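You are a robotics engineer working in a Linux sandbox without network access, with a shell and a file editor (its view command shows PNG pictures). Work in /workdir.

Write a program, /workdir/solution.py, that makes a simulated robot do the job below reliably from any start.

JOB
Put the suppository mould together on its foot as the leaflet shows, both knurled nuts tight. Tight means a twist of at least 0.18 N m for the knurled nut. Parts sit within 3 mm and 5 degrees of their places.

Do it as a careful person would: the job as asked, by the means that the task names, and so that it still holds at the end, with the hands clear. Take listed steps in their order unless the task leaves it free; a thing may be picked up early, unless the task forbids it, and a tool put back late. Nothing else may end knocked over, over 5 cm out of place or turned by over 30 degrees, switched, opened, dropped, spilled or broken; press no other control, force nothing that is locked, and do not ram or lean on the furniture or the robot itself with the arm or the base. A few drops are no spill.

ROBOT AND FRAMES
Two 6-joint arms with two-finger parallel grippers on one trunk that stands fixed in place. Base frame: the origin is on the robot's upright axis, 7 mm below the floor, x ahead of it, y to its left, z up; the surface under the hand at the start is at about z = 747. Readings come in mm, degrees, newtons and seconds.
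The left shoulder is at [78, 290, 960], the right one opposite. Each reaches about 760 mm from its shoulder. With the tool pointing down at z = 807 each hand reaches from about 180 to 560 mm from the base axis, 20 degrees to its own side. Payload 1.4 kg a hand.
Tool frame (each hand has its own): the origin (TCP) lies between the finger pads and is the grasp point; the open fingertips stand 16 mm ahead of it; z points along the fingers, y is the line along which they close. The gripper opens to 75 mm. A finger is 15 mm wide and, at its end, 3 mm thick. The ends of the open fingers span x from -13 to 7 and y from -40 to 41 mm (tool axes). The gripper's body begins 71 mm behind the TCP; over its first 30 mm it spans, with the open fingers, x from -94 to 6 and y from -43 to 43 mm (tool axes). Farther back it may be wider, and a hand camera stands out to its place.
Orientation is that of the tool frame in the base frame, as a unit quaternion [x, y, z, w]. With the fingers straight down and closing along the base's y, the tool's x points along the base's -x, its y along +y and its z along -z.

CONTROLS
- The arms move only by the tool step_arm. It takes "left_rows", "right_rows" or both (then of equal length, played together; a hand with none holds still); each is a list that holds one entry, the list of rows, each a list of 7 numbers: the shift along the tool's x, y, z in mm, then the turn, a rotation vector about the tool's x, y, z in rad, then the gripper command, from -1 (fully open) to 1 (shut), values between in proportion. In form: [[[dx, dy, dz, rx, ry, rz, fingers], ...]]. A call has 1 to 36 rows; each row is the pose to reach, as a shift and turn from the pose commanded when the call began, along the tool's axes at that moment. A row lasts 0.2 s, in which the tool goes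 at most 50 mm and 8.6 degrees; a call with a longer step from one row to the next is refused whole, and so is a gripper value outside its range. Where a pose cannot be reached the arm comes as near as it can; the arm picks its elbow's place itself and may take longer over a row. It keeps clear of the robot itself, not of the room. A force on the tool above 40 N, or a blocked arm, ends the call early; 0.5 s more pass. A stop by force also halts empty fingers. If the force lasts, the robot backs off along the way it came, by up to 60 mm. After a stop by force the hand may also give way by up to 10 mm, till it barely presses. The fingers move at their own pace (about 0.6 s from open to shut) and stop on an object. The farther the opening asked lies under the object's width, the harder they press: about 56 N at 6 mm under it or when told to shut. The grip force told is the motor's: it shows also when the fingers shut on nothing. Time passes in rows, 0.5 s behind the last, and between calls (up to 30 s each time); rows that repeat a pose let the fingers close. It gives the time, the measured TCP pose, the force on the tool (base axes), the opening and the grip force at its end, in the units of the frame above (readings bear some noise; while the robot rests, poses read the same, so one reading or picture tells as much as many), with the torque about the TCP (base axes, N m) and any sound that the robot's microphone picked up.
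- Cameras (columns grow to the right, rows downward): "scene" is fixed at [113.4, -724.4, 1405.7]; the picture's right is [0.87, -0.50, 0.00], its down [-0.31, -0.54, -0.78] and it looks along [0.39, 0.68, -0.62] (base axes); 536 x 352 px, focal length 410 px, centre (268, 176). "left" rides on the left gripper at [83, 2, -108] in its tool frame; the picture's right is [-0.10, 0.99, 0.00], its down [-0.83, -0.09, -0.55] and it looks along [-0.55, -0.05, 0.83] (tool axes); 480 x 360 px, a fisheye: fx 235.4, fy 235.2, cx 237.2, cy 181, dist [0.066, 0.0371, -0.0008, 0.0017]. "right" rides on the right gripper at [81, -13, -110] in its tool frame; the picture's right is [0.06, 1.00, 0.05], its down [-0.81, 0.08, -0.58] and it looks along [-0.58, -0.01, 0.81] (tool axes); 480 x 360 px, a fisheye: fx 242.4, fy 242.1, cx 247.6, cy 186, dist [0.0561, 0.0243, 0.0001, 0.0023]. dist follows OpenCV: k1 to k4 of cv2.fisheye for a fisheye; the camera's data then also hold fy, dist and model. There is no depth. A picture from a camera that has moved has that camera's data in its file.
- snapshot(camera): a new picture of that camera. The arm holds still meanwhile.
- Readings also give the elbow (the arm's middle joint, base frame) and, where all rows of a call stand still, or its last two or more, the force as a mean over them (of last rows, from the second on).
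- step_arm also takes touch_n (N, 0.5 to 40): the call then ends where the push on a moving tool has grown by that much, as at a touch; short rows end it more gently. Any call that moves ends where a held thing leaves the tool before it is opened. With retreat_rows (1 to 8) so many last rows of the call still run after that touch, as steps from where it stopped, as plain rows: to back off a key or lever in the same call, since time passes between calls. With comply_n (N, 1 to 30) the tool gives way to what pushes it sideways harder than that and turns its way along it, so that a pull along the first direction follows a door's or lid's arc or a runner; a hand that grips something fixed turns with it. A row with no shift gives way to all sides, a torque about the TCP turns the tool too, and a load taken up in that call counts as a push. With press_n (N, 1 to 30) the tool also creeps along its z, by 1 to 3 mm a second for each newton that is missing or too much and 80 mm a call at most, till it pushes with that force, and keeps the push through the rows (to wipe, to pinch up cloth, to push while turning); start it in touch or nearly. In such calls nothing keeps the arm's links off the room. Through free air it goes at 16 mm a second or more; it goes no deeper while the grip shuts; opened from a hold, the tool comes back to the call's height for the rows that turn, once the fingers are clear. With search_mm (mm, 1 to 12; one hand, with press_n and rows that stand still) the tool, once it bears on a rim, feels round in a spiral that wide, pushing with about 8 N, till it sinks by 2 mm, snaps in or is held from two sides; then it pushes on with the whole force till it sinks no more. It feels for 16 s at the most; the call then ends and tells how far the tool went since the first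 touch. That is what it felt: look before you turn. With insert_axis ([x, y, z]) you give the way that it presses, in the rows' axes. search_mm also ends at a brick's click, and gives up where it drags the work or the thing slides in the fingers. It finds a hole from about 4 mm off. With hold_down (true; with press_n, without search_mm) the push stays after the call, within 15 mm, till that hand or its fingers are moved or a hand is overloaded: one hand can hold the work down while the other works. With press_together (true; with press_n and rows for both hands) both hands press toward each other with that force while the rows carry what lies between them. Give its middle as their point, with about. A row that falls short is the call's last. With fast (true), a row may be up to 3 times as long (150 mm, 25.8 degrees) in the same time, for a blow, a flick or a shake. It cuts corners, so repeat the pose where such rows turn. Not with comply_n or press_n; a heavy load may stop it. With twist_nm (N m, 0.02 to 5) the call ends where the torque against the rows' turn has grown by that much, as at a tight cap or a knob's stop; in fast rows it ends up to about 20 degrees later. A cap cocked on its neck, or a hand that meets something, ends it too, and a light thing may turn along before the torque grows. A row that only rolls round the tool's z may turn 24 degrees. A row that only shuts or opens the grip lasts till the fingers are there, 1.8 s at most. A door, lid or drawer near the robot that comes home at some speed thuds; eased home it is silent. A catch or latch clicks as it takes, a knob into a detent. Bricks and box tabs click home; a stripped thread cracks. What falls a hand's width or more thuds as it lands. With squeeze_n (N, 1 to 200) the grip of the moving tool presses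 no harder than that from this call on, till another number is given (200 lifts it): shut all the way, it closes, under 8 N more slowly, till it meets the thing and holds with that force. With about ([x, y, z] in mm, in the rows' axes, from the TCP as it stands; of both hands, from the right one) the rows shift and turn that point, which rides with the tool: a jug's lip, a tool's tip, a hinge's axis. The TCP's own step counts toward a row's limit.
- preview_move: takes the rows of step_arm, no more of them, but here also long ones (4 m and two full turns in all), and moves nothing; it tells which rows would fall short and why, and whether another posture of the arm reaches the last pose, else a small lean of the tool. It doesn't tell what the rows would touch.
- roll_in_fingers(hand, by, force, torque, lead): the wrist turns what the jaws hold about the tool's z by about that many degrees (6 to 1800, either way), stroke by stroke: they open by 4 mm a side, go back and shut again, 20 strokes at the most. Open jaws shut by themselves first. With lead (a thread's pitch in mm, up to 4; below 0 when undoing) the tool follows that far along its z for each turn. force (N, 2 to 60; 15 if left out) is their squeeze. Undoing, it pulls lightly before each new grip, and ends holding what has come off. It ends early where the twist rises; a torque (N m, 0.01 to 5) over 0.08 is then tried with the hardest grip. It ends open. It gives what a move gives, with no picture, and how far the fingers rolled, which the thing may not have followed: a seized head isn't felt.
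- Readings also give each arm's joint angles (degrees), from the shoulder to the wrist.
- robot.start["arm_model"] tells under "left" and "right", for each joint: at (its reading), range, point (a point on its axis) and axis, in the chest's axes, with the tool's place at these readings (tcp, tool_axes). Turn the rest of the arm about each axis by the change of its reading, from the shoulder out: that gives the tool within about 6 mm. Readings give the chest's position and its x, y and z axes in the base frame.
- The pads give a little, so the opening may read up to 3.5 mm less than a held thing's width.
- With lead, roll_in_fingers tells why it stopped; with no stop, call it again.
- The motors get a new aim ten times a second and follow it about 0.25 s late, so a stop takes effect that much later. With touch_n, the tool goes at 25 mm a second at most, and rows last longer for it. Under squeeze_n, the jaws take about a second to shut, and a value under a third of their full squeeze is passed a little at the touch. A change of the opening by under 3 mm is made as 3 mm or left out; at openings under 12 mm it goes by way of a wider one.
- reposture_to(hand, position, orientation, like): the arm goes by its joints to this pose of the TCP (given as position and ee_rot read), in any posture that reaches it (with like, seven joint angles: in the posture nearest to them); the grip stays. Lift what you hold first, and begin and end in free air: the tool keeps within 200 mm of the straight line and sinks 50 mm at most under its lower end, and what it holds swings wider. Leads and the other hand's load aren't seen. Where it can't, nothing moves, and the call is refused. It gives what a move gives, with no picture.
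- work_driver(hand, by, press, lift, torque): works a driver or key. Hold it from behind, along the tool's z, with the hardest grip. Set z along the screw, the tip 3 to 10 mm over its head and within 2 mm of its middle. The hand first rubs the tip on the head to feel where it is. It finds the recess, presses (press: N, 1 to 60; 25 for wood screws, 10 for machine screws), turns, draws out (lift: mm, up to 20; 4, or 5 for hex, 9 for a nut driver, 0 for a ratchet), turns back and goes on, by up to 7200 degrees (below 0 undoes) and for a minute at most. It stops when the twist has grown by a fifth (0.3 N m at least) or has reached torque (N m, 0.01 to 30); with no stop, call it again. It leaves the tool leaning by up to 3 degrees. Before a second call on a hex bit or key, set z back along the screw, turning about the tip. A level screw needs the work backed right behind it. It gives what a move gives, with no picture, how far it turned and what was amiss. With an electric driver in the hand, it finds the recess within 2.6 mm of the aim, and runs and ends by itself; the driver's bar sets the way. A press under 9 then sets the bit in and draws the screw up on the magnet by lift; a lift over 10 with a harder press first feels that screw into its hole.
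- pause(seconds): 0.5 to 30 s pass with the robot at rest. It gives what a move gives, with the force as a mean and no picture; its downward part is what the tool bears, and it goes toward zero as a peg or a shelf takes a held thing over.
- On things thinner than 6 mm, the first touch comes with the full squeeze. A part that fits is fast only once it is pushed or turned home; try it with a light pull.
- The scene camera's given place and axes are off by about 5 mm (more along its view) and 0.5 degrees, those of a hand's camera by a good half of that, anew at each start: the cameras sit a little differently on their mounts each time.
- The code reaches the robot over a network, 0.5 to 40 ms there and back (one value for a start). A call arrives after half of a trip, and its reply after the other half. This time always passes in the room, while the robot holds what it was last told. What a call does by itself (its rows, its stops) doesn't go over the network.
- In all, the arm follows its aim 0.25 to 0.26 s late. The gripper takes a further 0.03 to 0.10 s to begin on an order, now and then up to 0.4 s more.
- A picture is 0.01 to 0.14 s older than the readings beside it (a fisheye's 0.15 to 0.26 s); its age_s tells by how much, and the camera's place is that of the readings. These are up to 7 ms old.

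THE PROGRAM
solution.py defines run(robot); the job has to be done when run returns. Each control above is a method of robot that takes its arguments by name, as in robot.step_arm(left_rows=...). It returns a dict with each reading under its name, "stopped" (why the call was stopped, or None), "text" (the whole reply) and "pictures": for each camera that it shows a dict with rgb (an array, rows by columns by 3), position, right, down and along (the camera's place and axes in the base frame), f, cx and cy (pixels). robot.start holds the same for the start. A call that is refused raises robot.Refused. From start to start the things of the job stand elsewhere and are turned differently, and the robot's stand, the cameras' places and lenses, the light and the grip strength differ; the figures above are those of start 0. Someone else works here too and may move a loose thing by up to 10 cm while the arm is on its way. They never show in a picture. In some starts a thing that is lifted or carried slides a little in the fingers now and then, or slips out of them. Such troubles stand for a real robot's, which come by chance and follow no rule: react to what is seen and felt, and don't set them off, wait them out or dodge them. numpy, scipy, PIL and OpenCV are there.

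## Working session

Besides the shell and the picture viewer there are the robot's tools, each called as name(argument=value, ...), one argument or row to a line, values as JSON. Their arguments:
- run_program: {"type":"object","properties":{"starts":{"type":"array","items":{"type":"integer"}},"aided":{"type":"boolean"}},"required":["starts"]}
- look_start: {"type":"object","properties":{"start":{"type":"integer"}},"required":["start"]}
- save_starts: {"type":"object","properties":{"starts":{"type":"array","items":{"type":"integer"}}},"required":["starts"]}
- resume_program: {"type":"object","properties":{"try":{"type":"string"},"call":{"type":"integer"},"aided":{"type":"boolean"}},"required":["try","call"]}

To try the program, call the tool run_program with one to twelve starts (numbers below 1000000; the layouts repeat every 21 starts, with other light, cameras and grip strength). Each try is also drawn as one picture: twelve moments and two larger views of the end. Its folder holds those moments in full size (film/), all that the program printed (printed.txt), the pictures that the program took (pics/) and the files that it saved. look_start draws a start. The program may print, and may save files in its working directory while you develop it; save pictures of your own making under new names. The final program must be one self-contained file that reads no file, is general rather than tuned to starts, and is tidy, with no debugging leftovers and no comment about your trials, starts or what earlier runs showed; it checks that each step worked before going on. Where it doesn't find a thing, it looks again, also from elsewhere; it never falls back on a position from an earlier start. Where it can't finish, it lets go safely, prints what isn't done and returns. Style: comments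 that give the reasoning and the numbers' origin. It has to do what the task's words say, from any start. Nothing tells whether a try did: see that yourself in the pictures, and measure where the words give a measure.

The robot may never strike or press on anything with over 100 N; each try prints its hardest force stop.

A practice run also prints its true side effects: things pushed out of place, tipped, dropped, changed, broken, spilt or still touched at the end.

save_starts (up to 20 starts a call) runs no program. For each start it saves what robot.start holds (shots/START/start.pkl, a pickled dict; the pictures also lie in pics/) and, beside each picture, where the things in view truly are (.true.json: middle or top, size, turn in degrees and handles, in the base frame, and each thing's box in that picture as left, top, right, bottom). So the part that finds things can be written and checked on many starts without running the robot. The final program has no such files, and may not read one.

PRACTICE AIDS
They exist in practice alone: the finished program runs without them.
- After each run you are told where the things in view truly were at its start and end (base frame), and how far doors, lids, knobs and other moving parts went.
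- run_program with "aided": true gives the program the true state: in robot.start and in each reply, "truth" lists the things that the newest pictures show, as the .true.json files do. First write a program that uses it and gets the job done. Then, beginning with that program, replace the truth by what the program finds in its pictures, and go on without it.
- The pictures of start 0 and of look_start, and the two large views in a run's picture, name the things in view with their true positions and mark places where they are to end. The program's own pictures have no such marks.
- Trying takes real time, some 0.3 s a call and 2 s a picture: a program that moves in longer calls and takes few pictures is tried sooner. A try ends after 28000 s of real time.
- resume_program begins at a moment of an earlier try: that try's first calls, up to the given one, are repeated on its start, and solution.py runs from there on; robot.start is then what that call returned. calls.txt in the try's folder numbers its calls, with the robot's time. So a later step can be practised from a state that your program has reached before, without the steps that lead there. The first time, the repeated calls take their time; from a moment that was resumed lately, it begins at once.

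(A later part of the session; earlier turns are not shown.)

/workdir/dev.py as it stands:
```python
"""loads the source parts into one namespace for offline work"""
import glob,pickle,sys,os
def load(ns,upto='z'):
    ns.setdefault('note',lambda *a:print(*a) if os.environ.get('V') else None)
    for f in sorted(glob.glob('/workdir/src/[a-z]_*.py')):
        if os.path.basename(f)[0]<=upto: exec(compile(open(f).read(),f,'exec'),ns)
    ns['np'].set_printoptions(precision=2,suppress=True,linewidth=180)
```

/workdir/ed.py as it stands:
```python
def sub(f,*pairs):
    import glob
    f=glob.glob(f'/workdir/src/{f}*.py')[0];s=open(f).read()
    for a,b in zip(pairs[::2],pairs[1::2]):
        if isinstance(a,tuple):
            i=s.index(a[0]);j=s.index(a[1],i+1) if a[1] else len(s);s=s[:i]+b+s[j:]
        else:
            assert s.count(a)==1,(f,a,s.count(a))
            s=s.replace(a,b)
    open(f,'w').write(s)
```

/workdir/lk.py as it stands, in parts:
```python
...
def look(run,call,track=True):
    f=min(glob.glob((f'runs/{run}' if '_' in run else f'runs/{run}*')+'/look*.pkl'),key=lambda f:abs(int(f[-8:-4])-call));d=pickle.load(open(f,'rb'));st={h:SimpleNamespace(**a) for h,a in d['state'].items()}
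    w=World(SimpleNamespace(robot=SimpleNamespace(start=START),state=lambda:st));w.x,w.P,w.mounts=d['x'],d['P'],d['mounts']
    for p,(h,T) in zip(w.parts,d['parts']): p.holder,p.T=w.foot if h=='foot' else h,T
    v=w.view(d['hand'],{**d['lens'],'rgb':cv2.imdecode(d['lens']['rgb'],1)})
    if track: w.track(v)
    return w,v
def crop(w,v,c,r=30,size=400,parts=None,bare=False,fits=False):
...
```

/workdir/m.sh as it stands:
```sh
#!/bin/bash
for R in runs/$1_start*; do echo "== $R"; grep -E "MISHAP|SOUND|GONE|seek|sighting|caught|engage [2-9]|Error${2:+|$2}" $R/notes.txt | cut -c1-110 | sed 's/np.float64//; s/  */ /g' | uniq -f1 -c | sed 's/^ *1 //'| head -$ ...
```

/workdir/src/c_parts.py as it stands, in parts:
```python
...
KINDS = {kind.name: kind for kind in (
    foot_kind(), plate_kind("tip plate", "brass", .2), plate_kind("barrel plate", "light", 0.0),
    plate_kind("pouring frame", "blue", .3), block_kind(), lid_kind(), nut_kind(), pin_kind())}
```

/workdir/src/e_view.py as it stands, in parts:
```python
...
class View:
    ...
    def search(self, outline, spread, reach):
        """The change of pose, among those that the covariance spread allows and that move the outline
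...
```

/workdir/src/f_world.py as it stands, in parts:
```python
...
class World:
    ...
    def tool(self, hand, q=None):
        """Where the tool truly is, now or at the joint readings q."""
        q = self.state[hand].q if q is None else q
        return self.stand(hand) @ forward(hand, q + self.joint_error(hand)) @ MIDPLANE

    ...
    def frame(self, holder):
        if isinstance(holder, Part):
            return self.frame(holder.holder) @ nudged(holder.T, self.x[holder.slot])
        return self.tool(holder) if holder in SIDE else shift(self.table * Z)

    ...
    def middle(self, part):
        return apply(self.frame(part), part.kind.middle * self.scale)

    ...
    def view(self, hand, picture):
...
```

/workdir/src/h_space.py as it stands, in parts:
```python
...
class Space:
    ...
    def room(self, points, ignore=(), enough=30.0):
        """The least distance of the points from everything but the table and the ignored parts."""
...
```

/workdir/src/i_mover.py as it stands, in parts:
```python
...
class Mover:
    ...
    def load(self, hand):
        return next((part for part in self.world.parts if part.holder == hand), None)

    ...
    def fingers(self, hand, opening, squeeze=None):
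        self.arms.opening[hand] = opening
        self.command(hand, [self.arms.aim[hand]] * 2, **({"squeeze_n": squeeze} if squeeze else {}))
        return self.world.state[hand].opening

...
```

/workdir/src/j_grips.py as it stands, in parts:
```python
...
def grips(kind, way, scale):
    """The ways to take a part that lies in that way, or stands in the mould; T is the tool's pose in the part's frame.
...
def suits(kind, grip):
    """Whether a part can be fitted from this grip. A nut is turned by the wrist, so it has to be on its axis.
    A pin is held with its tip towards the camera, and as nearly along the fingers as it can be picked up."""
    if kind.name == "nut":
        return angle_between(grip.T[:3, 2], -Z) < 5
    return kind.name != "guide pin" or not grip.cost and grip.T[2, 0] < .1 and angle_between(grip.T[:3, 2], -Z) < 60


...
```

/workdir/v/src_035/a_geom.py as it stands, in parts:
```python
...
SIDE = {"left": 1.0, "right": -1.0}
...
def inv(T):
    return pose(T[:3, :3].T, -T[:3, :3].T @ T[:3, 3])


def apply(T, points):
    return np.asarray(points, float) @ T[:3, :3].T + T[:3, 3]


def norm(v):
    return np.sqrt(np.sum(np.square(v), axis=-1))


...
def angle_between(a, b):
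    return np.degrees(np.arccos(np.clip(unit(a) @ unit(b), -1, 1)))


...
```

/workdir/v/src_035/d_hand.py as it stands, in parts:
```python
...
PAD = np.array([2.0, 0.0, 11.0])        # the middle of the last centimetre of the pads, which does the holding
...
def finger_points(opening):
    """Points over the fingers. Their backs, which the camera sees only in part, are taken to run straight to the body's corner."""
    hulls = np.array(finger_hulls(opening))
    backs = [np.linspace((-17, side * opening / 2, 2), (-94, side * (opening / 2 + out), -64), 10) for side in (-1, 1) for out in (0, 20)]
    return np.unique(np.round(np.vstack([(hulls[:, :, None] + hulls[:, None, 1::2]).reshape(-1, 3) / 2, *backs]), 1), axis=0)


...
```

```bash
cd /workdir && cp -r src v/src_036 && for R in runs/036_start*; do echo "== $R"; grep -E "MISHAP|SOUND|GONE|seek|sighting|engage [2-9]|Error" $R/notes.txt | sed 's/np.float64//; s/  */ /g' | cut -c1-110 | uniq -f1 -c | sed 's/^ *1 //'| head -14; done
```

```text
== runs/036_start43
266 GONE barrel plate table [556.51 160.71 0.01] 0
266 MISHAP the barrel plate has been moved
== runs/036_start47
302 GONE barrel plate table [497.34 263.87 0.06] 0
302 MISHAP the barrel plate has been moved
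497 engage 2 [ 0.06 -0.8 ] [ 5.77 4.08 -12.33] 2.60
502 engage 3 [0.71 0.88] [-3.3 -3.97 -0.05] 1.50
507 engage 4 [-1.37 -0.19] [-2.84 -3.12 -0.07] 0.26
510 engage 5 [ 1.31 -0.92] [ 3.89 2.6 -7.76] 1.63
== runs/036_start49
== runs/036_start51
== runs/036_start54
301 MISHAP the guide pin has turned in the fingers
346 engage 2 [ 0.06 -0.8 ] [ 0.3 -0.85 0.32] 0.20
351 engage 3 [0.71 0.88] [0.38 1.4 0.27] 0.23
356 engage 4 [-1.37 -0.19] [-0.83 -0.64 0.4 ] 0.19
361 engage 5 [ 1.31 -0.92] [ 0.12 -1.82 0.25] 0.37
366 engage 6 [-0.37 1.75] [0.15 1.81 0.26] 0.31
371 engage 7 [-1.01 -1.68] [-8.8 -0.82 0.9 ] 7.10
376 engage 8 [2.03 0.58] [3.72 0.38 0.36] 0.40
381 engage 9 [-2.02 1.03] [0.21 0.76 0.37] 0.59
382 MISHAP the guide pin does not go in
473 engage 2 [ 0.06 -0.8 ] [-2.18 -0.57 -0.01] 0.42
478 engage 3 [0.71 0.88] [4.36 3.97 1.07] 2.34
482 engage 4 [-1.37 -0.19] [-3.19 -0.5 -9.15] 0.92
757 MISHAP the lid has turned in the fingers
== runs/036_start55
171 MISHAP the right arm stopped: stopped in row 12 (right hand): the held thing left the tool; the commanded 
175 seek tip plate [283.26 -37.12 50.05]
179 sighting ((1.0), array([280.12, -38.1 , 737.92]), 0, 241)
305 MISHAP the right arm stopped: stopped in row 7 (right hand): the held thing left the tool; the commanded p
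309 seek guide pin [ 596.28 -260.4 26.92]
312 sighting ((0.84), array([ 597.37, -263.89, 740.65]), 0, 242)
578 MISHAP the right arm stopped: stopped in row 12 (right hand): the held thing left the tool; the commanded 
582 seek lid [ 417.2 -421.42 43.74]
585 sighting ((0.99), array([ 417.48, -420.75, 737.07]), 0, 239)
== runs/036_start58
      2 321 MISHAP the guide pin is not between the fingers
336 GONE nut None [407.41 2.52 0.16] 0
336 seek nut [407.41 2.52 0.16]
339 sighting ((0.94), array([408.46, 1.68, 739.24]), 0, 233)
== runs/036_start61
444 engage 2 [ 0.06 -0.8 ] [ 1.07 -0.66 0.31] 0.68
448 engage 3 [0.71 0.88] [ -1.69 1.2 -13.23] 0.62
== runs/036_start62
```

View /workdir/runs/036_start43/film.png

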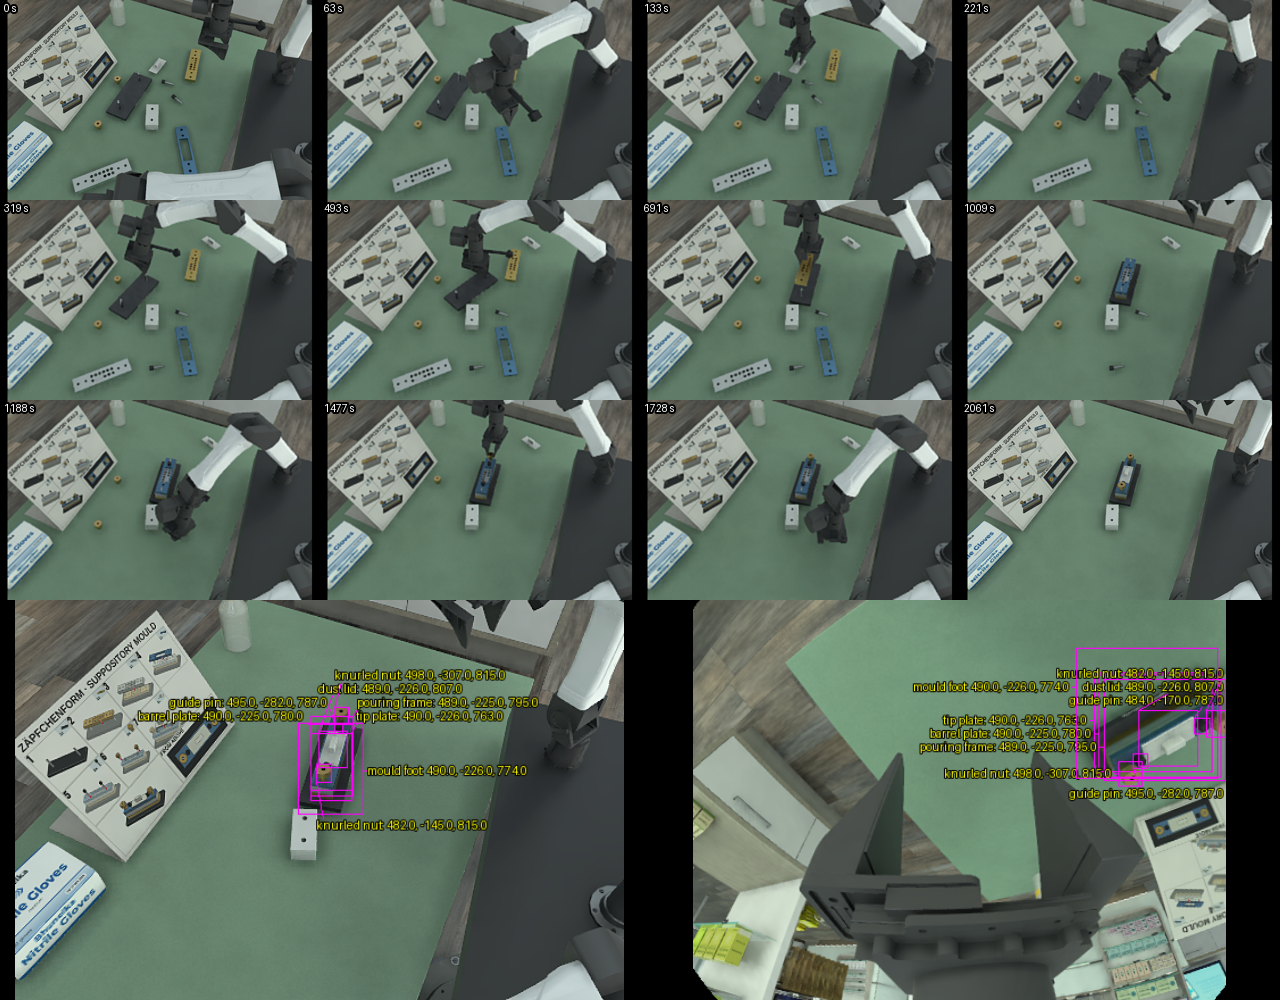

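```bash
cd /workdir && f(){ awk -v a=$2 -v b=$3 '$1>=a && $1<=b' runs/036_start$1/notes.txt | sed 's/np.float64//; s/  */ /g' | grep -vE "CHECKP" | cut -c1-135; }; f 47 470 514; echo; f 58 308 332
```

```text
470 look l pin :0.96/0.7/1.3 nut:0.96/1.0/1.9 guid:0.73/1.0/0.6
471 settle [-0.22 0.3 -1.8 ] [0.06 0.03 0.16] lag [ 0.04 0.12 0.23 -0.35 0. -0.14]
472 look l pin :0.99/0.7/0.4 nut:0.96/1.0/1.1 guid:0.73/1.0/0.8
474 settle [-1.62 0.47 -1.84] [0.33 0.33 0.29] lag [-0.04 0.1 0.37 -0.2 -0.07 -0.39]
475 settle [-0.04 0.41 -1.65] [-0.06 -0.25 -0.45] lag [-0.04 0.16 -0.01 -0.23 -0.17 0.42]
476 shut 14.60 16.12
477 look l pin :0.99/0.6/1.1 nut:0.96/1.0/1.7 !guid:0.46/0.6/1.4
477 in hand [-0.02 1.26 1.4 ] [-0.15 -0. 0.56]
479 look l pin :0.99/0.8/0.6 nut:0.95/1.0/1.2 guid:0.95/0.5/1.9
479 fit guide pin
482 look l pour:0.92/0.8/4.1 guid:0.90/0.6/0.8
483 settle [-2.47 1.63 -5.61] [ 0.5 0.55 -0.04] lag [-0.06 0.18 0.51 0.05 0.04 -0.06]
484 settle [ 0.2 -1.5 3.82] [-0.33 -0.25 0.01] lag [-0.08 -0.26 -0.17 0.01 -0.06 -0.09]
485 settle [ 1.37 -2.32 4.74] [-0.42 -0.47 0.02] lag [-0.07 -0.12 -0.5 -0.01 -0.11 -0.01]
486 settle [-0.78 -0.15 -1.03] [ 0.04 -0.02 -0.17] lag [-0.06 0.01 0.22 -0.21 0.06 0.1 ]
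487 look l pour:0.93/0.8/2.2 guid:0.84/0.6/0.7
488 lower [-1.68 2.19 -0.16] [0.48 0.48 0.05] [-0.5, 0.5, 0.3] 9.34
489 lower [-1.14 1.56 -2.92] [ 0.37 0.43 -0.19] [1.1, 0.8, 0.1] 9.32
490 lower [-2.92 4.34 -9.51] [0.97 0.93 0.06] [0.7, -0.4, 0.2] 9.30
491 jolted guide pin 0.63 0.80 [-5.86 7.25 -0.02 6.01 4.51 -0.29]
491 look l foot:0.69/0.4/1.9 pour:0.81/0.6/1.1 !nut:1.00/0.2/0.3 guid:0.80/0.4/1.4
491 engage 0 [0. 0.] [ 11.59 8.97 -12.65] 8.90
492 lower [-4.39 5.82 -9.54] [ 1.58 1.29 -0.07] [0.4, 0.2, 0.2] 10.21
493 lower [ -6.33 8.02 -10.7 ] [1.92 1.56 0.11] [1.1, -0.9, -0.3] 10.19
494 look l foot:0.78/0.4/1.4 pour:0.82/0.6/1.3 !nut:1.00/0.3/1.7 guid:0.87/0.4/1.4
494 engage 1 [-0. 0.] [ 7.4 5.39 -13.2 ] 2.66
495 lower [ -4.52 6.01 -11.83] [1.57 1.39 0.04] [0.5, 0.6, -1.0] 10.21
496 lower [ -7.94 9.11 -11.4 ] [2.22 2.05 0.12] [-0.6, 1.5, 0.1] 10.29
497 look l foot:0.80/0.4/1.4 pour:0.71/0.6/1.1 !nut:1.00/0.2/1.5 guid:0.79/0.4/0.9
497 engage 2 [ 0.06 -0.8 ] [ 5.77 4.08 -12.33] 2.60
498 lower [ 1.05 -1. -0.14] [-0.19 -0.07 -0.05] [0.0, -0.2, -0.7] 10.15
499 lower [-1.34 2.25 0.2 ] [0.46 0.14 0.23] [-0.1, 0.0, -0.4] 10.23
500 lower [-1.72 1.96 -0.23] [0.52 0.27 0.02] [-0.3, 0.2, 0.9] 10.21
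501 lower [-0.87 1.95 -0.18] [0.56 0.29 0.19] [-1.0, 1.5, 3.0] 10.21
502 jolted guide pin 0.67 0.83 [ 0.27 -0.98 0.6 -1.88 -1.01 0.07]
502 look l foot:0.74/0.3/1.0 pour:0.88/0.7/1.1 guid:0.83/0.5/0.6
502 engage 3 [0.71 0.88] [-3.3 -3.97 -0.05] 1.50
503 lower [ 2.1 -0.93 3.41] [-0.29 -0.13 0.13] [-0.1, -0.3, -1.3] 9.90
504 lower [-0.28 1.66 1.59] [0.22 0.19 0.11] [-1.6, 1.6, 1.0] 9.98
505 lower [0.05 1.54 1.16] [0.21 0.07 0.16] [-0.4, 0.3, 2.3] 9.97
506 lower [-0.48 1.09 0.69] [0.17 0.14 0.13] [-1.0, 0.0, 3.6] 9.97
507 look l foot:0.74/0.3/1.3 pour:0.91/0.7/1.3 guid:0.80/0.5/1.0
507 engage 4 [-1.37 -0.19] [-2.84 -3.12 -0.07] 0.26
508 lower [ 1.82 -1.48 2.23] [-0.39 -0.16 0.07] [1.6, -0.8, 0.0] 9.89
509 lower [-4.08 4.35 -5.91] [1.06 0.98 0.12] [-1.2, 1.1, -0.2] 9.91
510 look l foot:0.82/0.4/1.6 pour:0.79/0.6/1.1 guid:0.92/0.4/0.9
510 engage 5 [ 1.31 -0.92] [ 3.89 2.6 -7.76] 1.63
511 lower [-4.71 4.65 -7.77] [0.96 1.11 0. ] [0.1, 0.1, 0.2] 9.83

311 look r pour:0.98/0.9/2.0
311 seated [ 0.7 0.33 -1.49] True
311 pick left guide pin -30 0 way 0
315 look l pin :0.92/1.0/0.7 nut:0.60/0.9/1.6 guid:0.80/1.0/0.6
316 settle [-0.19 -0.66 0.64] [ 0.2 -0.15 -0.12] lag [-0.15 0.05 -0.14 0.16 -0.24 -0.05]
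317 look l pin :0.95/1.0/0.9 nut:0.88/1.0/2.1 nut:0.73/0.5/0.7 guid:0.75/1.0/0.5
319 settle [-1.34 1.52 -3.14] [ 0.31 0.21 -0.15] lag [-0.02 0.2 0.5 -0.41 -0.07 0.15]
320 settle [ 0.01 0.43 -1.23] [-0.1 0.09 0.13] lag [ 0.08 0.11 0.02 -0.12 0.14 -0.04]
321 shut 21.10 15.33
321 MISHAP the guide pin is not between the fingers
325 look l pin :0.96/1.0/1.7 nut:0.96/1.0/2.0 nut:0.51/0.8/1.4 guid:0.81/1.0/1.1
325 pick left guide pin -30 0 way 0
327 look l pin :0.89/1.0/1.5 nut:0.97/1.0/0.9 !nut:0.47/0.9/1.6 guid:0.77/1.0/0.3
328 settle [-0.52 1.41 0.63] [ 0.22 -0.09 0.08] lag [ 0.02 -0.2 0.36 -0.02 -0.2 -0.09]
329 look l pin :0.97/1.0/1.3 nut:0.97/1.0/1.3 nut:0.57/0.6/1.0 guid:0.79/1.0/0.7
331 settle [-0.63 0.74 -0.98] [ 0.32 0.24 -0.06] lag [-0.01 0.22 -0.11 0.27 -0.05 0.05]
332 shut 20.90 15.33
332 MISHAP the guide pin is not between the fingers
```

```bash
cd /workdir && export OMP_NUM_THREADS=1 OPENBLAS_NUM_THREADS=1 && cat > cp.py <<'E'
"""cp.py r run:call ... close crops round the TCP"""
from lk import *
ims=[]
for a in sys.argv[2:]:
    run,c=a.split(':');w,v=look(run,int(c));im=crop(w,v,apply(w.tool(v.hand),[8,0,20]),float(sys.argv[1]),360)
    cv2.putText(im,a[-6:],(5,20),0,.6,(0,255,255),2);ims.append(im)
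while len(ims)%4: ims.append(ims[0]*0)
cv2.imwrite('v/m.png',np.vstack([np.hstack(ims[i:i+4]) for i in range(0,len(ims),4)]))
E
python3 cp.py 45 036_start47:{487,491,494,502} 036_start58:{317,325,329} 036_start54:{336,351,371,473,478}
```

```text
(no output)
```

View /workdir/v/m.png

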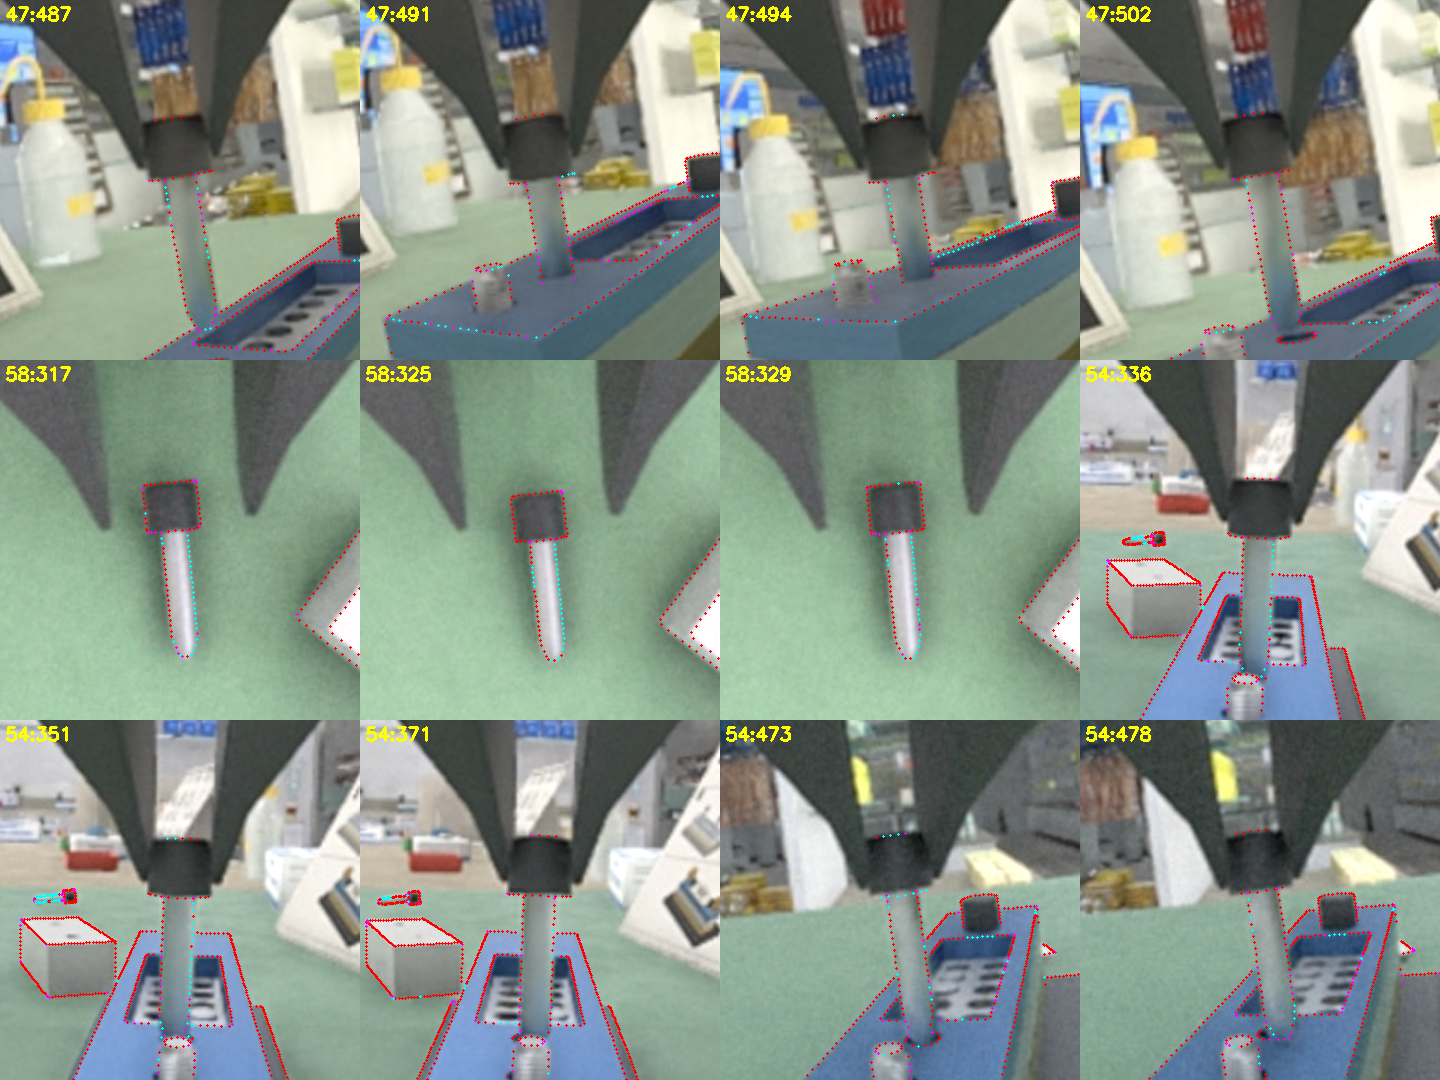

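```bash
cd /workdir && export OMP_NUM_THREADS=1 OPENBLAS_NUM_THREADS=1 && f(){ awk -v a=$2 -v b=$3 '$1>=a && $1<=b' runs/036_start$1/notes.txt | sed 's/np.float64//; s/  */ /g' | grep -E "$4" | cut -c1-110; }; f 54 285 342 "pick|shut|hand|jolt|fit|MISH|set|engage"; f 54 383 482 "pick|shut|hand|jolt|fit|MISH|set down|engage"; cat > t20.py <<'E'
"""held pin against the truth, in the tool's axes"""
from lk import *
for a in sys.argv[1:]:
    run,lo,hi=a.split(':')
    for f in sorted(glob.glob(f'runs/{run}/look*.pkl')):
        c=int(f[-8:-4])
        if not int(lo)<=c<=int(hi): continue
        w,v=look(run,c);tr=pickle.load(open(f,'rb'))['truth'];p=[p for p in w.parts if p.holder in SIDE]
        ft=[t for t in tr if t['name']=='pouring frame'];pins=[t for t in tr if t['name']=='guide pin']
        if not p or not pins: continue
        p=p[0];t=min(pins,key=lambda t:norm(t['centre']-w.middle(p)))
        e=(w.middle(p)-w.middle(w.parts[3]))-(np.array(t['centre'])-ft[0]['centre']) if ft else np.zeros(3)
        print(c,'tilt',round(angle_between(w.frame(p)[:3,2],Z),1),t['tilt'],'err',w.frame(w.foot)[:3,:3].T@e)
E
python3 t20.py 036_start54:296:345 036_start54:448:478 036_start47:479:494
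```

```text
286 pick left guide pin 0 0 way 0
290 settle [-1.49 0.13 -2.12] [ 0.07 0.4 -0.04] lag [-0.02 0.26 0.05 0.09 -0.06 0.03]
293 settle [-1.28 -0.18 -3.28] [0.12 0.35 0.06] lag [-0.07 0.4 0.07 -0.11 -0.1 -0.13]
294 settle [-0.67 0.27 -1.18] [0.15 0.1 0.06] lag [-0.02 0.06 0.17 -0.12 -0.14 -0.08]
295 shut 14.40 15.64
296 in hand [-0.47 0.39 0.82] [-0.18 -0.09 -1.18]
298 jolted guide pin 0.79 0.97 [ -0.64 -1.58 -12.54 -9.47 3.7 0.32]
298 set down guide pin [332.69 -1.98 751.69]
301 MISHAP the guide pin has turned in the fingers
303 set down guide pin [332.69 -1.98 751.71]
311 pick right guide pin -30 0 way 0
316 settle [0.25 0.89 0.36] [0.22 0. 0.04] lag [-0. -0.02 -0.17 -0.04 -0.07 -0.07]
319 settle [-0.68 -0.34 -2.78] [-0.24 0.2 0.05] lag [ 0.05 0.48 -0.24 0.04 -0.09 -0.05]
320 settle [-0.4 -0.8 -2.29] [-0.25 0.05 -0.18] lag [-0. 0.46 -0.26 0.13 -0.01 0.19]
321 settle [-0.69 -0.51 -2.09] [ 0.35 0.53 -0.27] lag [-0.14 -0.17 0.55 -0.53 -0.63 -0.1 ]
322 shut 14.00 15.64
323 in hand [0.18 0.88 3.54] [-0.81 -0.46 0.72]
325 fit guide pin
329 settle [ 0.12 1.01 -0.04] [ 0.11 -0.12 0.14] lag [ 0.11 -0.01 0.08 -0.14 -0.13 -0.03]
330 settle [-1.09 0.33 -1.6 ] [ 0.08 0.32 -0.19] lag [ 0.01 0.04 0.34 -0.3 0.01 0.32]
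331 settle [0.59 0.38 1.73] [-0.15 -0.41 0.08] lag [ 0.1 -0.36 0.1 -0.19 0.05 0.02]
336 engage 0 [0. 0.] [-1.14 -0.74 0.36] 0.17
341 engage 1 [-0. 0.] [-0.32 -0.14 0.35] 0.06
384 set down guide pin [ 401.97 -487.31 751.34]
393 pick right guide pin -30 0 way 0
402 shut 14.40 15.64
403 in hand [-0.68 0.46 0.66] [-0.54 -0.21 0.91]
405 fit guide pin
414 engage 0 [0. 0.] [-0.45 1.59 -5.86] 0.45
419 pick left guide pin 0 0 way 0
428 shut 14.00 15.64
429 in hand [ 1.14 -0.4 0.87] [-0.06 0.1 0.56]
431 set down guide pin [440. 345.37 750.94]
439 pick left guide pin -30 0 way 0
448 shut 14.00 15.64
449 in hand [-0.61 -0.93 2.8 ] [ 0.46 -0.37 -0.17]
451 fit guide pin
463 engage 0 [0. 0.] [1.81 2.55 0.34] 0.61
468 engage 1 [-0. 0.] [2.37 1. 0.32] 0.80
473 engage 2 [ 0.06 -0.8 ] [-2.18 -0.57 -0.01] 0.42
478 jolted guide pin 0.56 0.86 [-0.58 3.52 1.19 1.55 0.38 -0.01]
478 engage 3 [0.71 0.88] [4.36 3.97 1.07] 2.34
482 engage 4 [-1.37 -0.19] [-3.19 -0.5 -9.15] 0.92
298 tilt 83.0 74 err [ 0.73 -1.47  7.43]
301 tilt 74.5 75 err [ 0.72 -0.74 -0.71]
303 tilt 74.5 75 err [ 0.66 -0.93  0.14]
305 tilt 82.9 83 err [ 0.08 -1.15 -0.74]
325 tilt 81.8 84 err [1.11 0.55 0.41]
328 tilt 1.3 1 err [ 1.88  0.32 -0.1 ]
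332 tilt 0.5 3 err [ 1.97  0.48 -0.09]
336 tilt 0.2 3 err [ 1.71  0.12 -0.06]
341 tilt 0.1 4 err [ 1.55  0.38 -0.06]
451 tilt 82.3 84 err [1.21 0.34 0.27]
454 tilt 2.5 2 err [-2.72 -0.64  0.21]
459 tilt 0.3 4 err [-2.47 -0.73 -0.41]
463 tilt 0.6 5 err [-3.22 -0.95 -0.22]
468 tilt 0.8 6 err [-3.19 -0.63 -0.23]
473 tilt 0.4 8 err [-3.85 -0.96 -0.54]
478 tilt 2.4 11 err [-1.12  0.05  0.51]
479 tilt 83.8 84 err [-0.62  2.75  0.11]
482 tilt 0.5 1 err [ 0.42  0.6  -0.43]
487 tilt 0.3 0 err [ 0.59  0.85 -0.35]
491 tilt 8.8 4 err [ 7.86  5.98 -0.46]
494 tilt 2.7 7 err [ 4.95  4.02 -1.76]
```

```bash
cd /workdir && cat > pins.py <<'E'
import glob,re,sys
for f in sorted(sum([glob.glob(f'runs/{a}*/notes.txt') for a in sys.argv[1:]],[])):
    for blk in re.split(r'\n(?=\d+ pick )',open(f).read()):
        h=blk.split('\n')[0]
        if 'pick' in h and 'guide pin' in h and 'fit guide' in blk:
            pre=blk.split('shut')[0];z=[m.split()[2] for m in re.findall(r'settle \[([^\]]*)\]',pre.split('look')[-1])]
            ih=re.search(r'in hand \[([^\]]*)\]',blk).group(1).split()
            print(f[5:16].replace('start',''),h.split()[0],h.split()[5],'z',*z,'in',ih[0],ih[2],'n',blk.count(' engage '),'give',re.search(r'lower .* (\S+)\n',blk).group(1),end=' | ')
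E
python3 pins.py 034 035 036
```

```text
034_0/ 331 -30 z -1.83 -1.22 in -0.03 1.53 n 1 give 0.1] | 034_0/ 381 -30 z -1.18 -1.18 in -0.4 1.32 n 2 give 0.0] | 034_15 168 -30 z -1.68 -1.41 in 0.73 0.95 n 1 give -0.6] | 034_15 215 -30 z -1.62 -1.42 -1.46 in 0. 1.61 n 1 give -0.1] | 034_2/ 567 -30 z -2. -0.74 in -0.08 1.79 n 5 give 0.4] | 034_2/ 638 -30 z -1.51 -1.62 -1.45 in 0. 1.03 n 1 give 0.3] | 034_3/ 326 -30 z -1.39 -0.6 in 0.2 0.66 n 1 give -0.4] | 034_3/ 372 -30 z -2.14 -1.2 in 0.19 1.38 n 1 give -0.3] | 035_46 352 -30 z -2.12 -0.65 in -0.27 1.01 n 3 give 9.03 | 035_46 406 -30 z -0.78 -0.49 in -0.23 0.5 n 1 give 3.71 | 035_48 312 -30 z -2.13 -2.04 in -0.33 1.89 n 2 give 3.29 | 035_48 365 -30 z -0.56 -0.83 in -1.09 0.31 n 1 give 4.04 | 035_50 281 -30 z -0.93 -0.5 in 0.09 0.77 n 1 give 3.85 | 035_50 327 -30 z -1.81 -1.88 -1.77 in 0.51 2.2 n 1 give 6.34 | 035_52 421 -30 z -1.08 -0.73 in -0.04 1.16 n 1 give 8.02 | 035_52 467 -30 z -2.71 -0.76 in 0.44 1.33 n 2 give 3.80 | 035_53 204 -30 z -1.3 -1.25 -1.48 in 0.6 1.94 n 1 give 8.06 | 035_53 250 -30 z -3.01 -2.01 in -1.01 1.9 n 2 give 8.89 | 035_55 532 -30 z -2.65 -1.74 in -1.09 1.51 n 4 give 3.89 | 035_56 336 -30 z -0.95 -1.06 in 0.03 1.5 n 1 give 4.08 | 035_56 383 -30 z -2.88 -2.57 -2.69 in 0.38 3.16 n 1 give 4.11 | 035_59 226 -30 z -2.05 in -1.08 1.88 n 1 give 4.93 | 035_59 275 -30 z -2. -1.82 -1.51 in -0.16 1.9 n 1 give 7.35 | 035_60 387 -30 z -2.56 -0.76 -0.69 in 0.54 1.04 n 1 give 5.09 | 035_60 453 -30 z -3.11 -1.06 in -0.45 1.03 n 1 give 3.73 | 036_43 365 -30 z -2. -0.97 in -0.26 1.03 n 1 give 4.64 | 036_43 410 -30 z -1.81 in -1.33 2.11 n 1 give 8.33 | 036_47 424 -30 z -1.65 in 0.23 2.55 n 1 give 3.93 | 036_47 468 -30 z -1.84 -1.65 in -0.02 1.4 n 6 give 9.34 | 036_49 307 -30 z -1.97 -1.68 in 0.3 2.07 n 1 give 8.44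 | 036_49 355 -30 z -2.4 -1.8 -1.7 in -0.98 1.64 n 1 give 7.11 | 036_51 369 -30 z -2.25 -1.83 -1.74 in 0.6 2.07 n 1 give 10.44 | 036_51 416 -30 z -1.54 -1.57 in 0.11 1.6 n 1 give 7.98 | 036_54 311 -30 z -2.78 -2.29 -2.09 in 0.18 3.54 n 10 give 3.31 | 036_54 393 -30 z -1.13 -0.88 -0.71 in -0.68 0.66 n 1 give 5.07 | 036_54 439 -30 z -2.65 -2.53 -2.42 in -0.61 2.8 n 5 give 8.53 | 036_55 264 -30 z -0.75 -0.29 -0.31 in 0.45 0.34 n 1 give 9.39 | 036_55 332 -30 z -2.52 -1.34 in -0.42 1.49 n 1 give 3.73 | 036_58 359 -30 z -2.75 -1.65 -1.5 in -0.72 1.66 n 2 give 6.51 | 036_58 389 -30 z -2.94 -1.55 in -0.67 1.81 n 1 give 5.76 | 036_61 365 -30 z -0.83 -0.17 in -0.34 -0.18 n 1 give 3.11 | 036_61 412 -30 z -1.72 -1.46 -1.5 in 0.38 1.81 n 4 give 6.70 | 036_62 466 -30 z -0.14 in 0.34 -0.19 n 1 give 3.25 | 036_62 510 -30 z -2.54 -0.95 in 0.07 1.21 n 1 give 8.88 | 
```

```bash
cd /workdir && export OMP_NUM_THREADS=1 OPENBLAS_NUM_THREADS=1 && cat > t21.py <<'E'
from lk import *
k=KINDS['guide pin']
for g in grips(k,0,1.0):
    if not g.cost and g.lean in (0,-30,41): print(g.lean,suits(k,g),apply(inv(g.T),[[0,0,38],[0,0,44.8],[0,0,51.5]])[:,::2].ravel())
E
python3 t21.py; python3 t20.py 036_start61:424:448 036_start43:375:390 036_start51:380:396 035_start56:392:408 036_start49:318:334
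```

```text
0 False [ 8.75  9.    2.    8.2  -4.65  7.4 ]
41 False [ 7.5   7.04  1.88 10.86 -3.66 14.63]
-30 True [ 7.54 14.91  2.1  10.83 -3.27  6.82]
0 False [-4.75  9.    2.    8.2   8.65  7.4 ]
41 False [-2.69 15.9   1.88 10.86  6.38  5.9 ]
-30 False [-4.15  8.15  2.1  10.83  8.26 13.47]
425 tilt 82.5 84 err [ 0.41 -1.47  0.26]
428 tilt 0.4 2 err [-1.23  0.02  0.  ]
430 tilt 0.1 2 err [-1.71 -0.48  0.08]
434 tilt 0.4 2 err [-1.94 -0.6   0.76]
439 tilt 0.6 3 err [-1.5  -0.93  0.85]
444 tilt 0.7 4 err [-1.91 -0.2   0.68]
448 tilt 0.6 4 err [-1.1  -0.47  0.14]
377 tilt 82.3 83 err [ 1.71 -2.6   1.52]
380 tilt 1.6 2 err [-0.51  1.41  0.34]
384 tilt 0.2 1 err [-0.29  1.51  1.22]
387 tilt 0.6 2 err [0.21 1.92 0.85]
381 tilt 82.5 84 err [ 2.65 -1.31 -0.16]
384 tilt 2.2 1 err [-0.29  0.78  1.1 ]
389 tilt 0.2 2 err [-0.65  1.01  0.86]
392 tilt 0.2 1 err [-0.75  0.68  0.04]
395 tilt 82.5 84 err [-0.63  2.51  0.08]
398 tilt 0.6 1 err [0.1  0.08 0.66]
402 tilt 0.3 2 err [ 0.69 -0.04  0.8 ]
405 tilt 0.5 2 err [0.39 0.19 0.52]
318 tilt 84.3 84 err [ 2.84 -3.96  0.93]
321 tilt 0.1 2 err [0.24 1.11 0.12]
326 tilt 0.1 2 err [0.75 1.39 0.06]
329 tilt 0.7 1 err [0.5  2.28 0.19]
```

```bash
cd /workdir && export OMP_NUM_THREADS=1 OPENBLAS_NUM_THREADS=1 && python3 - <<'E'
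from ed import sub
sub('j_','''        p = apply(lying, height * scale * Z) - R @ PAD
''','''        # Leaning back, the fingers stand on their heels, and it is there that they reach lowest.
        p = apply(lying, height * scale * Z) - R @ (PAD + bool(askew) * min(lean, 0) / 9 * X)
''')
sub('k_','np.clip(3.5 / give, 1, 2.5)','np.clip(3.5 / give, .5 if part.kind.round else 1, 2.5)',
'some 4 mm more for each newton; a stiffer posture pushes harder for the same.','some 4 mm more for each newton; the push is scaled to the posture to keep it so.')
sub('l_','''what the camera shows, and it also spirals outward in case that is itself off."""''','''what the camera shows, and it also spirals outward in case that is itself off, most along a slanting view."""''',
'''        correction = np.zeros(3)
''','''        correction = np.zeros(3)
        slant = (inv(self.world.frame(self.world.foot)) @ self.world.tool(hand))[:3, 2] * [1, 1, 0]
''','''            for push in (0.0, 1.0, 2.0)''','''            aim += 2 * (aim @ slant) * slant
            for push in (0.0, 1.0, 2.0)''',
'''above, aside = (1.5, 3) if part.name == "nut" else (-4, 6)''','''above, aside = {"nut": (1.5, 3), "guide pin": (-4, 13)}.get(part.name, (-4, 6))    # 14 mm from a pin is the frame's window''')
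sub('h_','''        return self.room(apply(T, finger_points(round(opening))), [*touched, *gone], least)''',
'''        fingers = finger_points(round(opening))
        return self.room(apply(T, np.vstack([fingers, fingers[::4] * [1, 0, 1]])), [*touched, *gone], least)''',
'"""The room round a hand. Its fingers','"""The room round a hand and between its fingers. These')
E
python3 t21.py | sed -n 3p; (timeout 400 python3 dry2.py 13 > v/d1.txt 2>&1 &) ; timeout 400 python3 dry2.py 14 $(seq 20 -1 0) > v/d2.txt 2>&1; cat v/d1.txt v/d2.txt | wc -l; grep -h -E "no way|FAIL|Error" v/d1.txt v/d2.txt | cut -c1-200; grep -h -B12 -A8 "lid has turned" runs/036_start54/notes.txt | sed 's/  */ /g' | cut -c1-120 | grep -v settle
```

```text
-30 True [ 5.04 13.46 -0.4   9.39 -5.77  5.38]
37
747 look r lid:0.99/0.8/1.1 nut:0.93/0.9/1.4
752 shut 11.50 10.89
753 look r lid:1.00/0.6/1.4 nut:0.90/0.9/1.7
753 in hand [-1.58 -0.01 -1.23] [ 0.08 -0.45 -0.18]
755 look r lid:1.00/0.6/0.7 nut:0.91/0.9/1.4
755 fit lid
757 jolted lid 0.31 1.00 [ 0.46 1.54 -6.56 3.83 -1.36 0.05]
757 jolted guide pin 0.35 0.91 [ 0.07 -0.03 4.76 -0.56 -0.73 0. ]
757 look r pour:0.98/0.2/1.8 lid:1.00/0.6/1.8 nut:1.00/1.0/1.5 guid:0.91/0.8/1.5
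757 MISHAP the lid has turned in the fingers
757 [2875] CHECKPOINT lid
759 look r pour:1.00/0.3/1.3 lid:0.99/0.6/0.7 nut:0.96/1.0/0.4
759 fit lid
761 look r pour:1.00/0.2/1.8 lid:1.00/0.6/0.4 nut:1.00/1.0/0.8 guid:0.84/0.9/0.5
763 look r pour:0.74/0.3/1.3 lid:1.00/0.6/0.6 nut:1.00/1.0/1.0 !nut:0.96/0.2/0.5 guid:0.85/0.9/0.7
764 lower [-0.68 -0.75 -2.54] [ 0.07 0.41 -0.03] [-1.5, -0.5, -0.8] 2.80
765 lower [-0.44 -0.28 -3.44] [-0.02 0.5 0.04] [0.6, 0.4, 1.6] 2.79
```

```bash
cd /workdir && grep -E "jolted guide|seated|review" runs/036_start54/notes.txt | sed 's/  */ /g' | cut -c1-90 | tail -16; for f in runs/036*/notes.txt; do grep review $f | python3 -c "
import sys,re
print('${f:14:2}',*[round(sum(float(x)**2 for x in re.search(r'\[(.*)\]',l).group(1).split())**.5,1) for l in sys.stdin],end=' | ')"; done; echo; for f in runs/036*/notes.txt; do grep -B4 "  tight" $f | grep twists | sed 's/.*, \([^,]*, [^,]*, [^,]*\)\]/\1/' | tr '\n' ';'; done
```

```text
521 seated [ 0.22 -0.09 8.52] False
601 jolted guide pin 0.44 0.80 [-0.39 -0.13 0.83 -0.42 1.19 0. ]
629 jolted guide pin 0.63 0.91 [-0.04 -0.02 -1.11 0.69 0.58 -0. ]
631 jolted guide pin 0.73 1.00 [-0.03 0.08 -1.39 0.35 0.57 -0. ]
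641 seated [0.38 0.29 8.53] False
757 jolted guide pin 0.35 0.91 [ 0.07 -0.03 4.76 -0.56 -0.73 0. ]
770 jolted guide pin 0.36 0.80 [ 0.06 0. 2.07 -0.25 -1.02 -0. ]
770 seated [ 0.01 0.25 -0.28] True
774 review tip plate [-0.16 0.54 0.02]
774 review barrel plate [-0.56 0.39 0.42]
774 review pouring frame [-0.31 0.11 -0.09]
774 review guide pin [-1.41 0.78 0.87]
774 review guide pin [ 0.57 -0.41 0.4 ]
774 review nut [0.13 0.16 0.29]
774 review nut [ 0.09 0.25 -0.02]
774 review lid [ 0.06 0.23 -0.55]
43 0.6 0.2 0.6 0.4 0.7 0.5 0.3 1.7 | 47 0.5 0.3 0.4 0.8 0.5 0.6 0.5 1.0 | 49 0.7 0.3 0.7 1.4 0.4 1.1 0.8 1.1 | 51 1.0 0.8 0.4 0.7 1.3 1.0 0.9 1.1 | 54 0.6 0.8 0.3 1.8 0.8 0.4 0.3 0.6 | 55 0.7 0.5 0.5 1.0 0.2 0.4 0.3 1.2 | 58 0.5 0.5 0.7 0.4 0.7 0.2 0.3 1.1 | 61 0.4 0.5 0.7 1.1 0.3 0.6 0.7 0.9 | 62 0.6 0.5 0.4 1.5 0.4 0.3 0.7 1.7 | 
0.27, 0.33, 0.5;0.25, 0.35, 0.44;0.32, 0.33, 0.4;0.25, 0.34, 0.38;0.25, 0.3, 0.39;0.06, 0.15, 0.5;563   twists [0.18, 0.39];698   twists [0.18, 0.39];611   twists [0.18, 0.4];0.08, 0.13, 0.45;0.27, 0.33, 0.39;0.08, 0.15, 0.52;0.24, 0.32, 0.39;0.3, 0.37, 0.48;0.31, 0.34, 0.47;670   twists [0.0, 0.44];643   twists [0.18, 0.3, 0.43];0.09, 0.24, 0.39;
```

```bash
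cd /workdir; python3 - <<'E'
import cv2,glob,numpy as np
ims=[]
for f in sorted(glob.glob('runs/03[456]_start*/film/00_*.png')):
    im=cv2.imread(f);g=im.astype(int);m=((abs(g[...,2]-g[...,1])<14)&(g[...,1]>120)&(g[...,2]-g[...,0]>3)).astype(np.uint8);m[:,300:]=0;m[300:]=0
    m=cv2.morphologyEx(m,cv2.MORPH_OPEN,np.ones((3,3)));n,l,s,c=cv2.connectedComponentsWithStats(m);i=1+s[1:,4].argmax();x,y=c[i]
    M=cv2.getRotationMatrix2D((x,y),-42,1.25);M[:,2]+=[140-x,90-y];ims.append(cv2.warpAffine(im,M,(280,190),flags=cv2.INTER_CUBIC))
ims=ims[:20]
cv2.imwrite('v/m.png',np.vstack([np.hstack(ims[i:i+5]) for i in range(0,len(ims),5)]))
E
```

```text
(no output)
```

View /workdir/v/m.png

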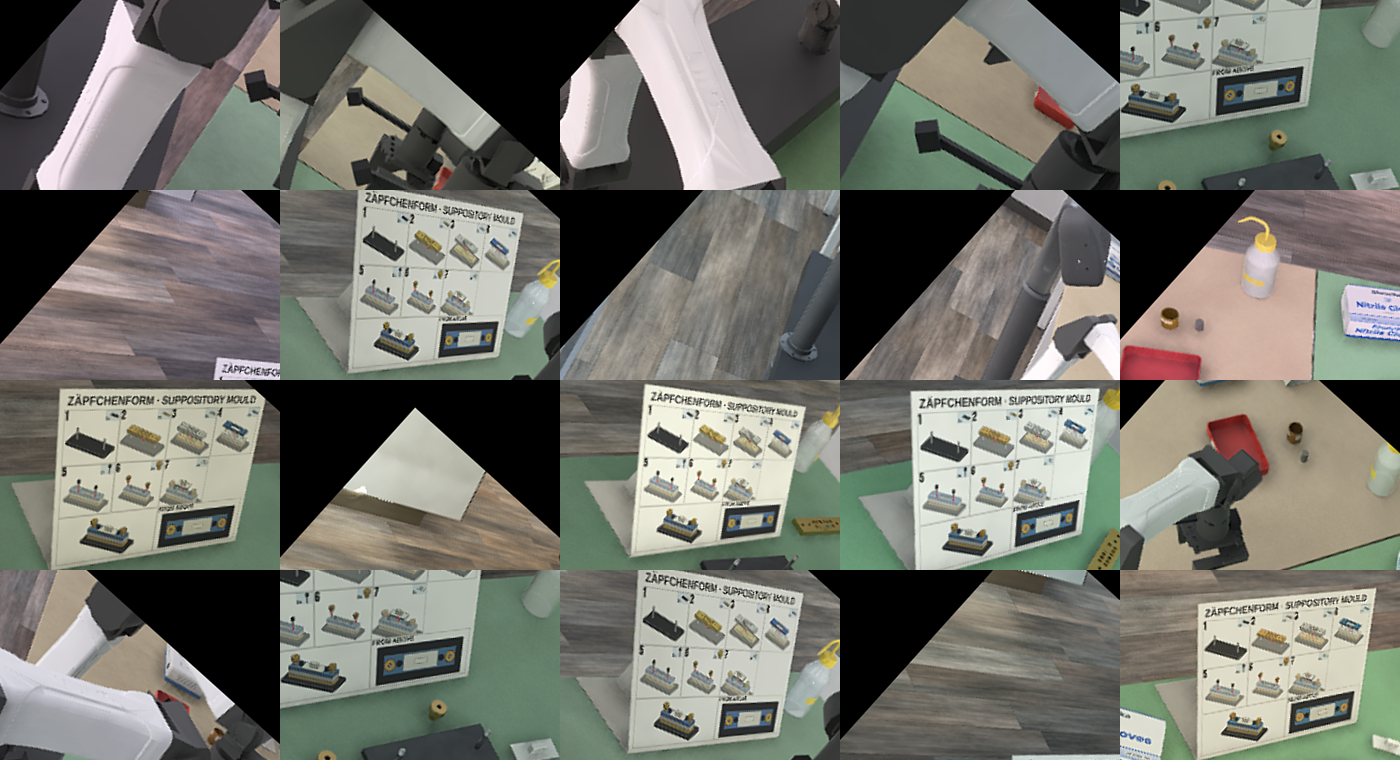

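```bash
cd /workdir && ls runs/036_start43/pics | head -4 && cat > leaf.py <<'E'
import cv2,glob,numpy as np,sys
ref=cv2.imread('v/leafref.png')
if ref is None:
    ref=cv2.warpPerspective(cv2.imread('v/m.png'),cv2.getPerspectiveTransform(np.float32([[60,388],[269,388],[222,548],[50,563]]),np.float32([[0,0],[280,0],[280,210],[0,210]])),(280,210),flags=cv2.INTER_CUBIC);cv2.imwrite('v/leafref.png',ref)
S=cv2.SIFT_create();k0,d0=S.detectAndCompute(ref,None);ims=[]
for R in sorted(sum([glob.glob(f'runs/{a}_start*') for a in sys.argv[1:]],[])):
    best=(0,ref*0)
    for f in sorted(glob.glob(R+'/pics/*.png'))[:45]+sorted(glob.glob(R+'/film/*.png'))[::5]:
        im=cv2.imread(f);k,d=S.detectAndCompute(im,None)
        if d is None or len(k)<10: continue
        g=[a for a,b in cv2.BFMatcher().knnMatch(d0,d,k=2) if a.distance<.75*b.distance]
        if len({m.trainIdx for m in g})<12: continue
        H,i=cv2.findHomography(np.float32([k[m.trainIdx].pt for m in g]),np.float32([k0[m.queryIdx].pt for m in g]),cv2.RANSAC,5)
        if H is not None and i.sum()>best[0]: best=(i.sum(),cv2.warpPerspective(im,H,(280,210),flags=cv2.INTER_CUBIC))
    ims.append(best[1][15:140])
while len(ims)%5: ims.append(ims[0]*0)
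cv2.imwrite('v/m.png',np.vstack([np.hstack(ims[i:i+5]) for i in range(0,len(ims),5)]))
E
python3 leaf.py 034 035 036
```

```text
000_left.json
000_left.png
000_right.json
000_right.png[ WARN:0@0.016] global loadsave.cpp:275 findDecoder imread_('v/leafref.png'): can't open/read file: check file path/integrity
```

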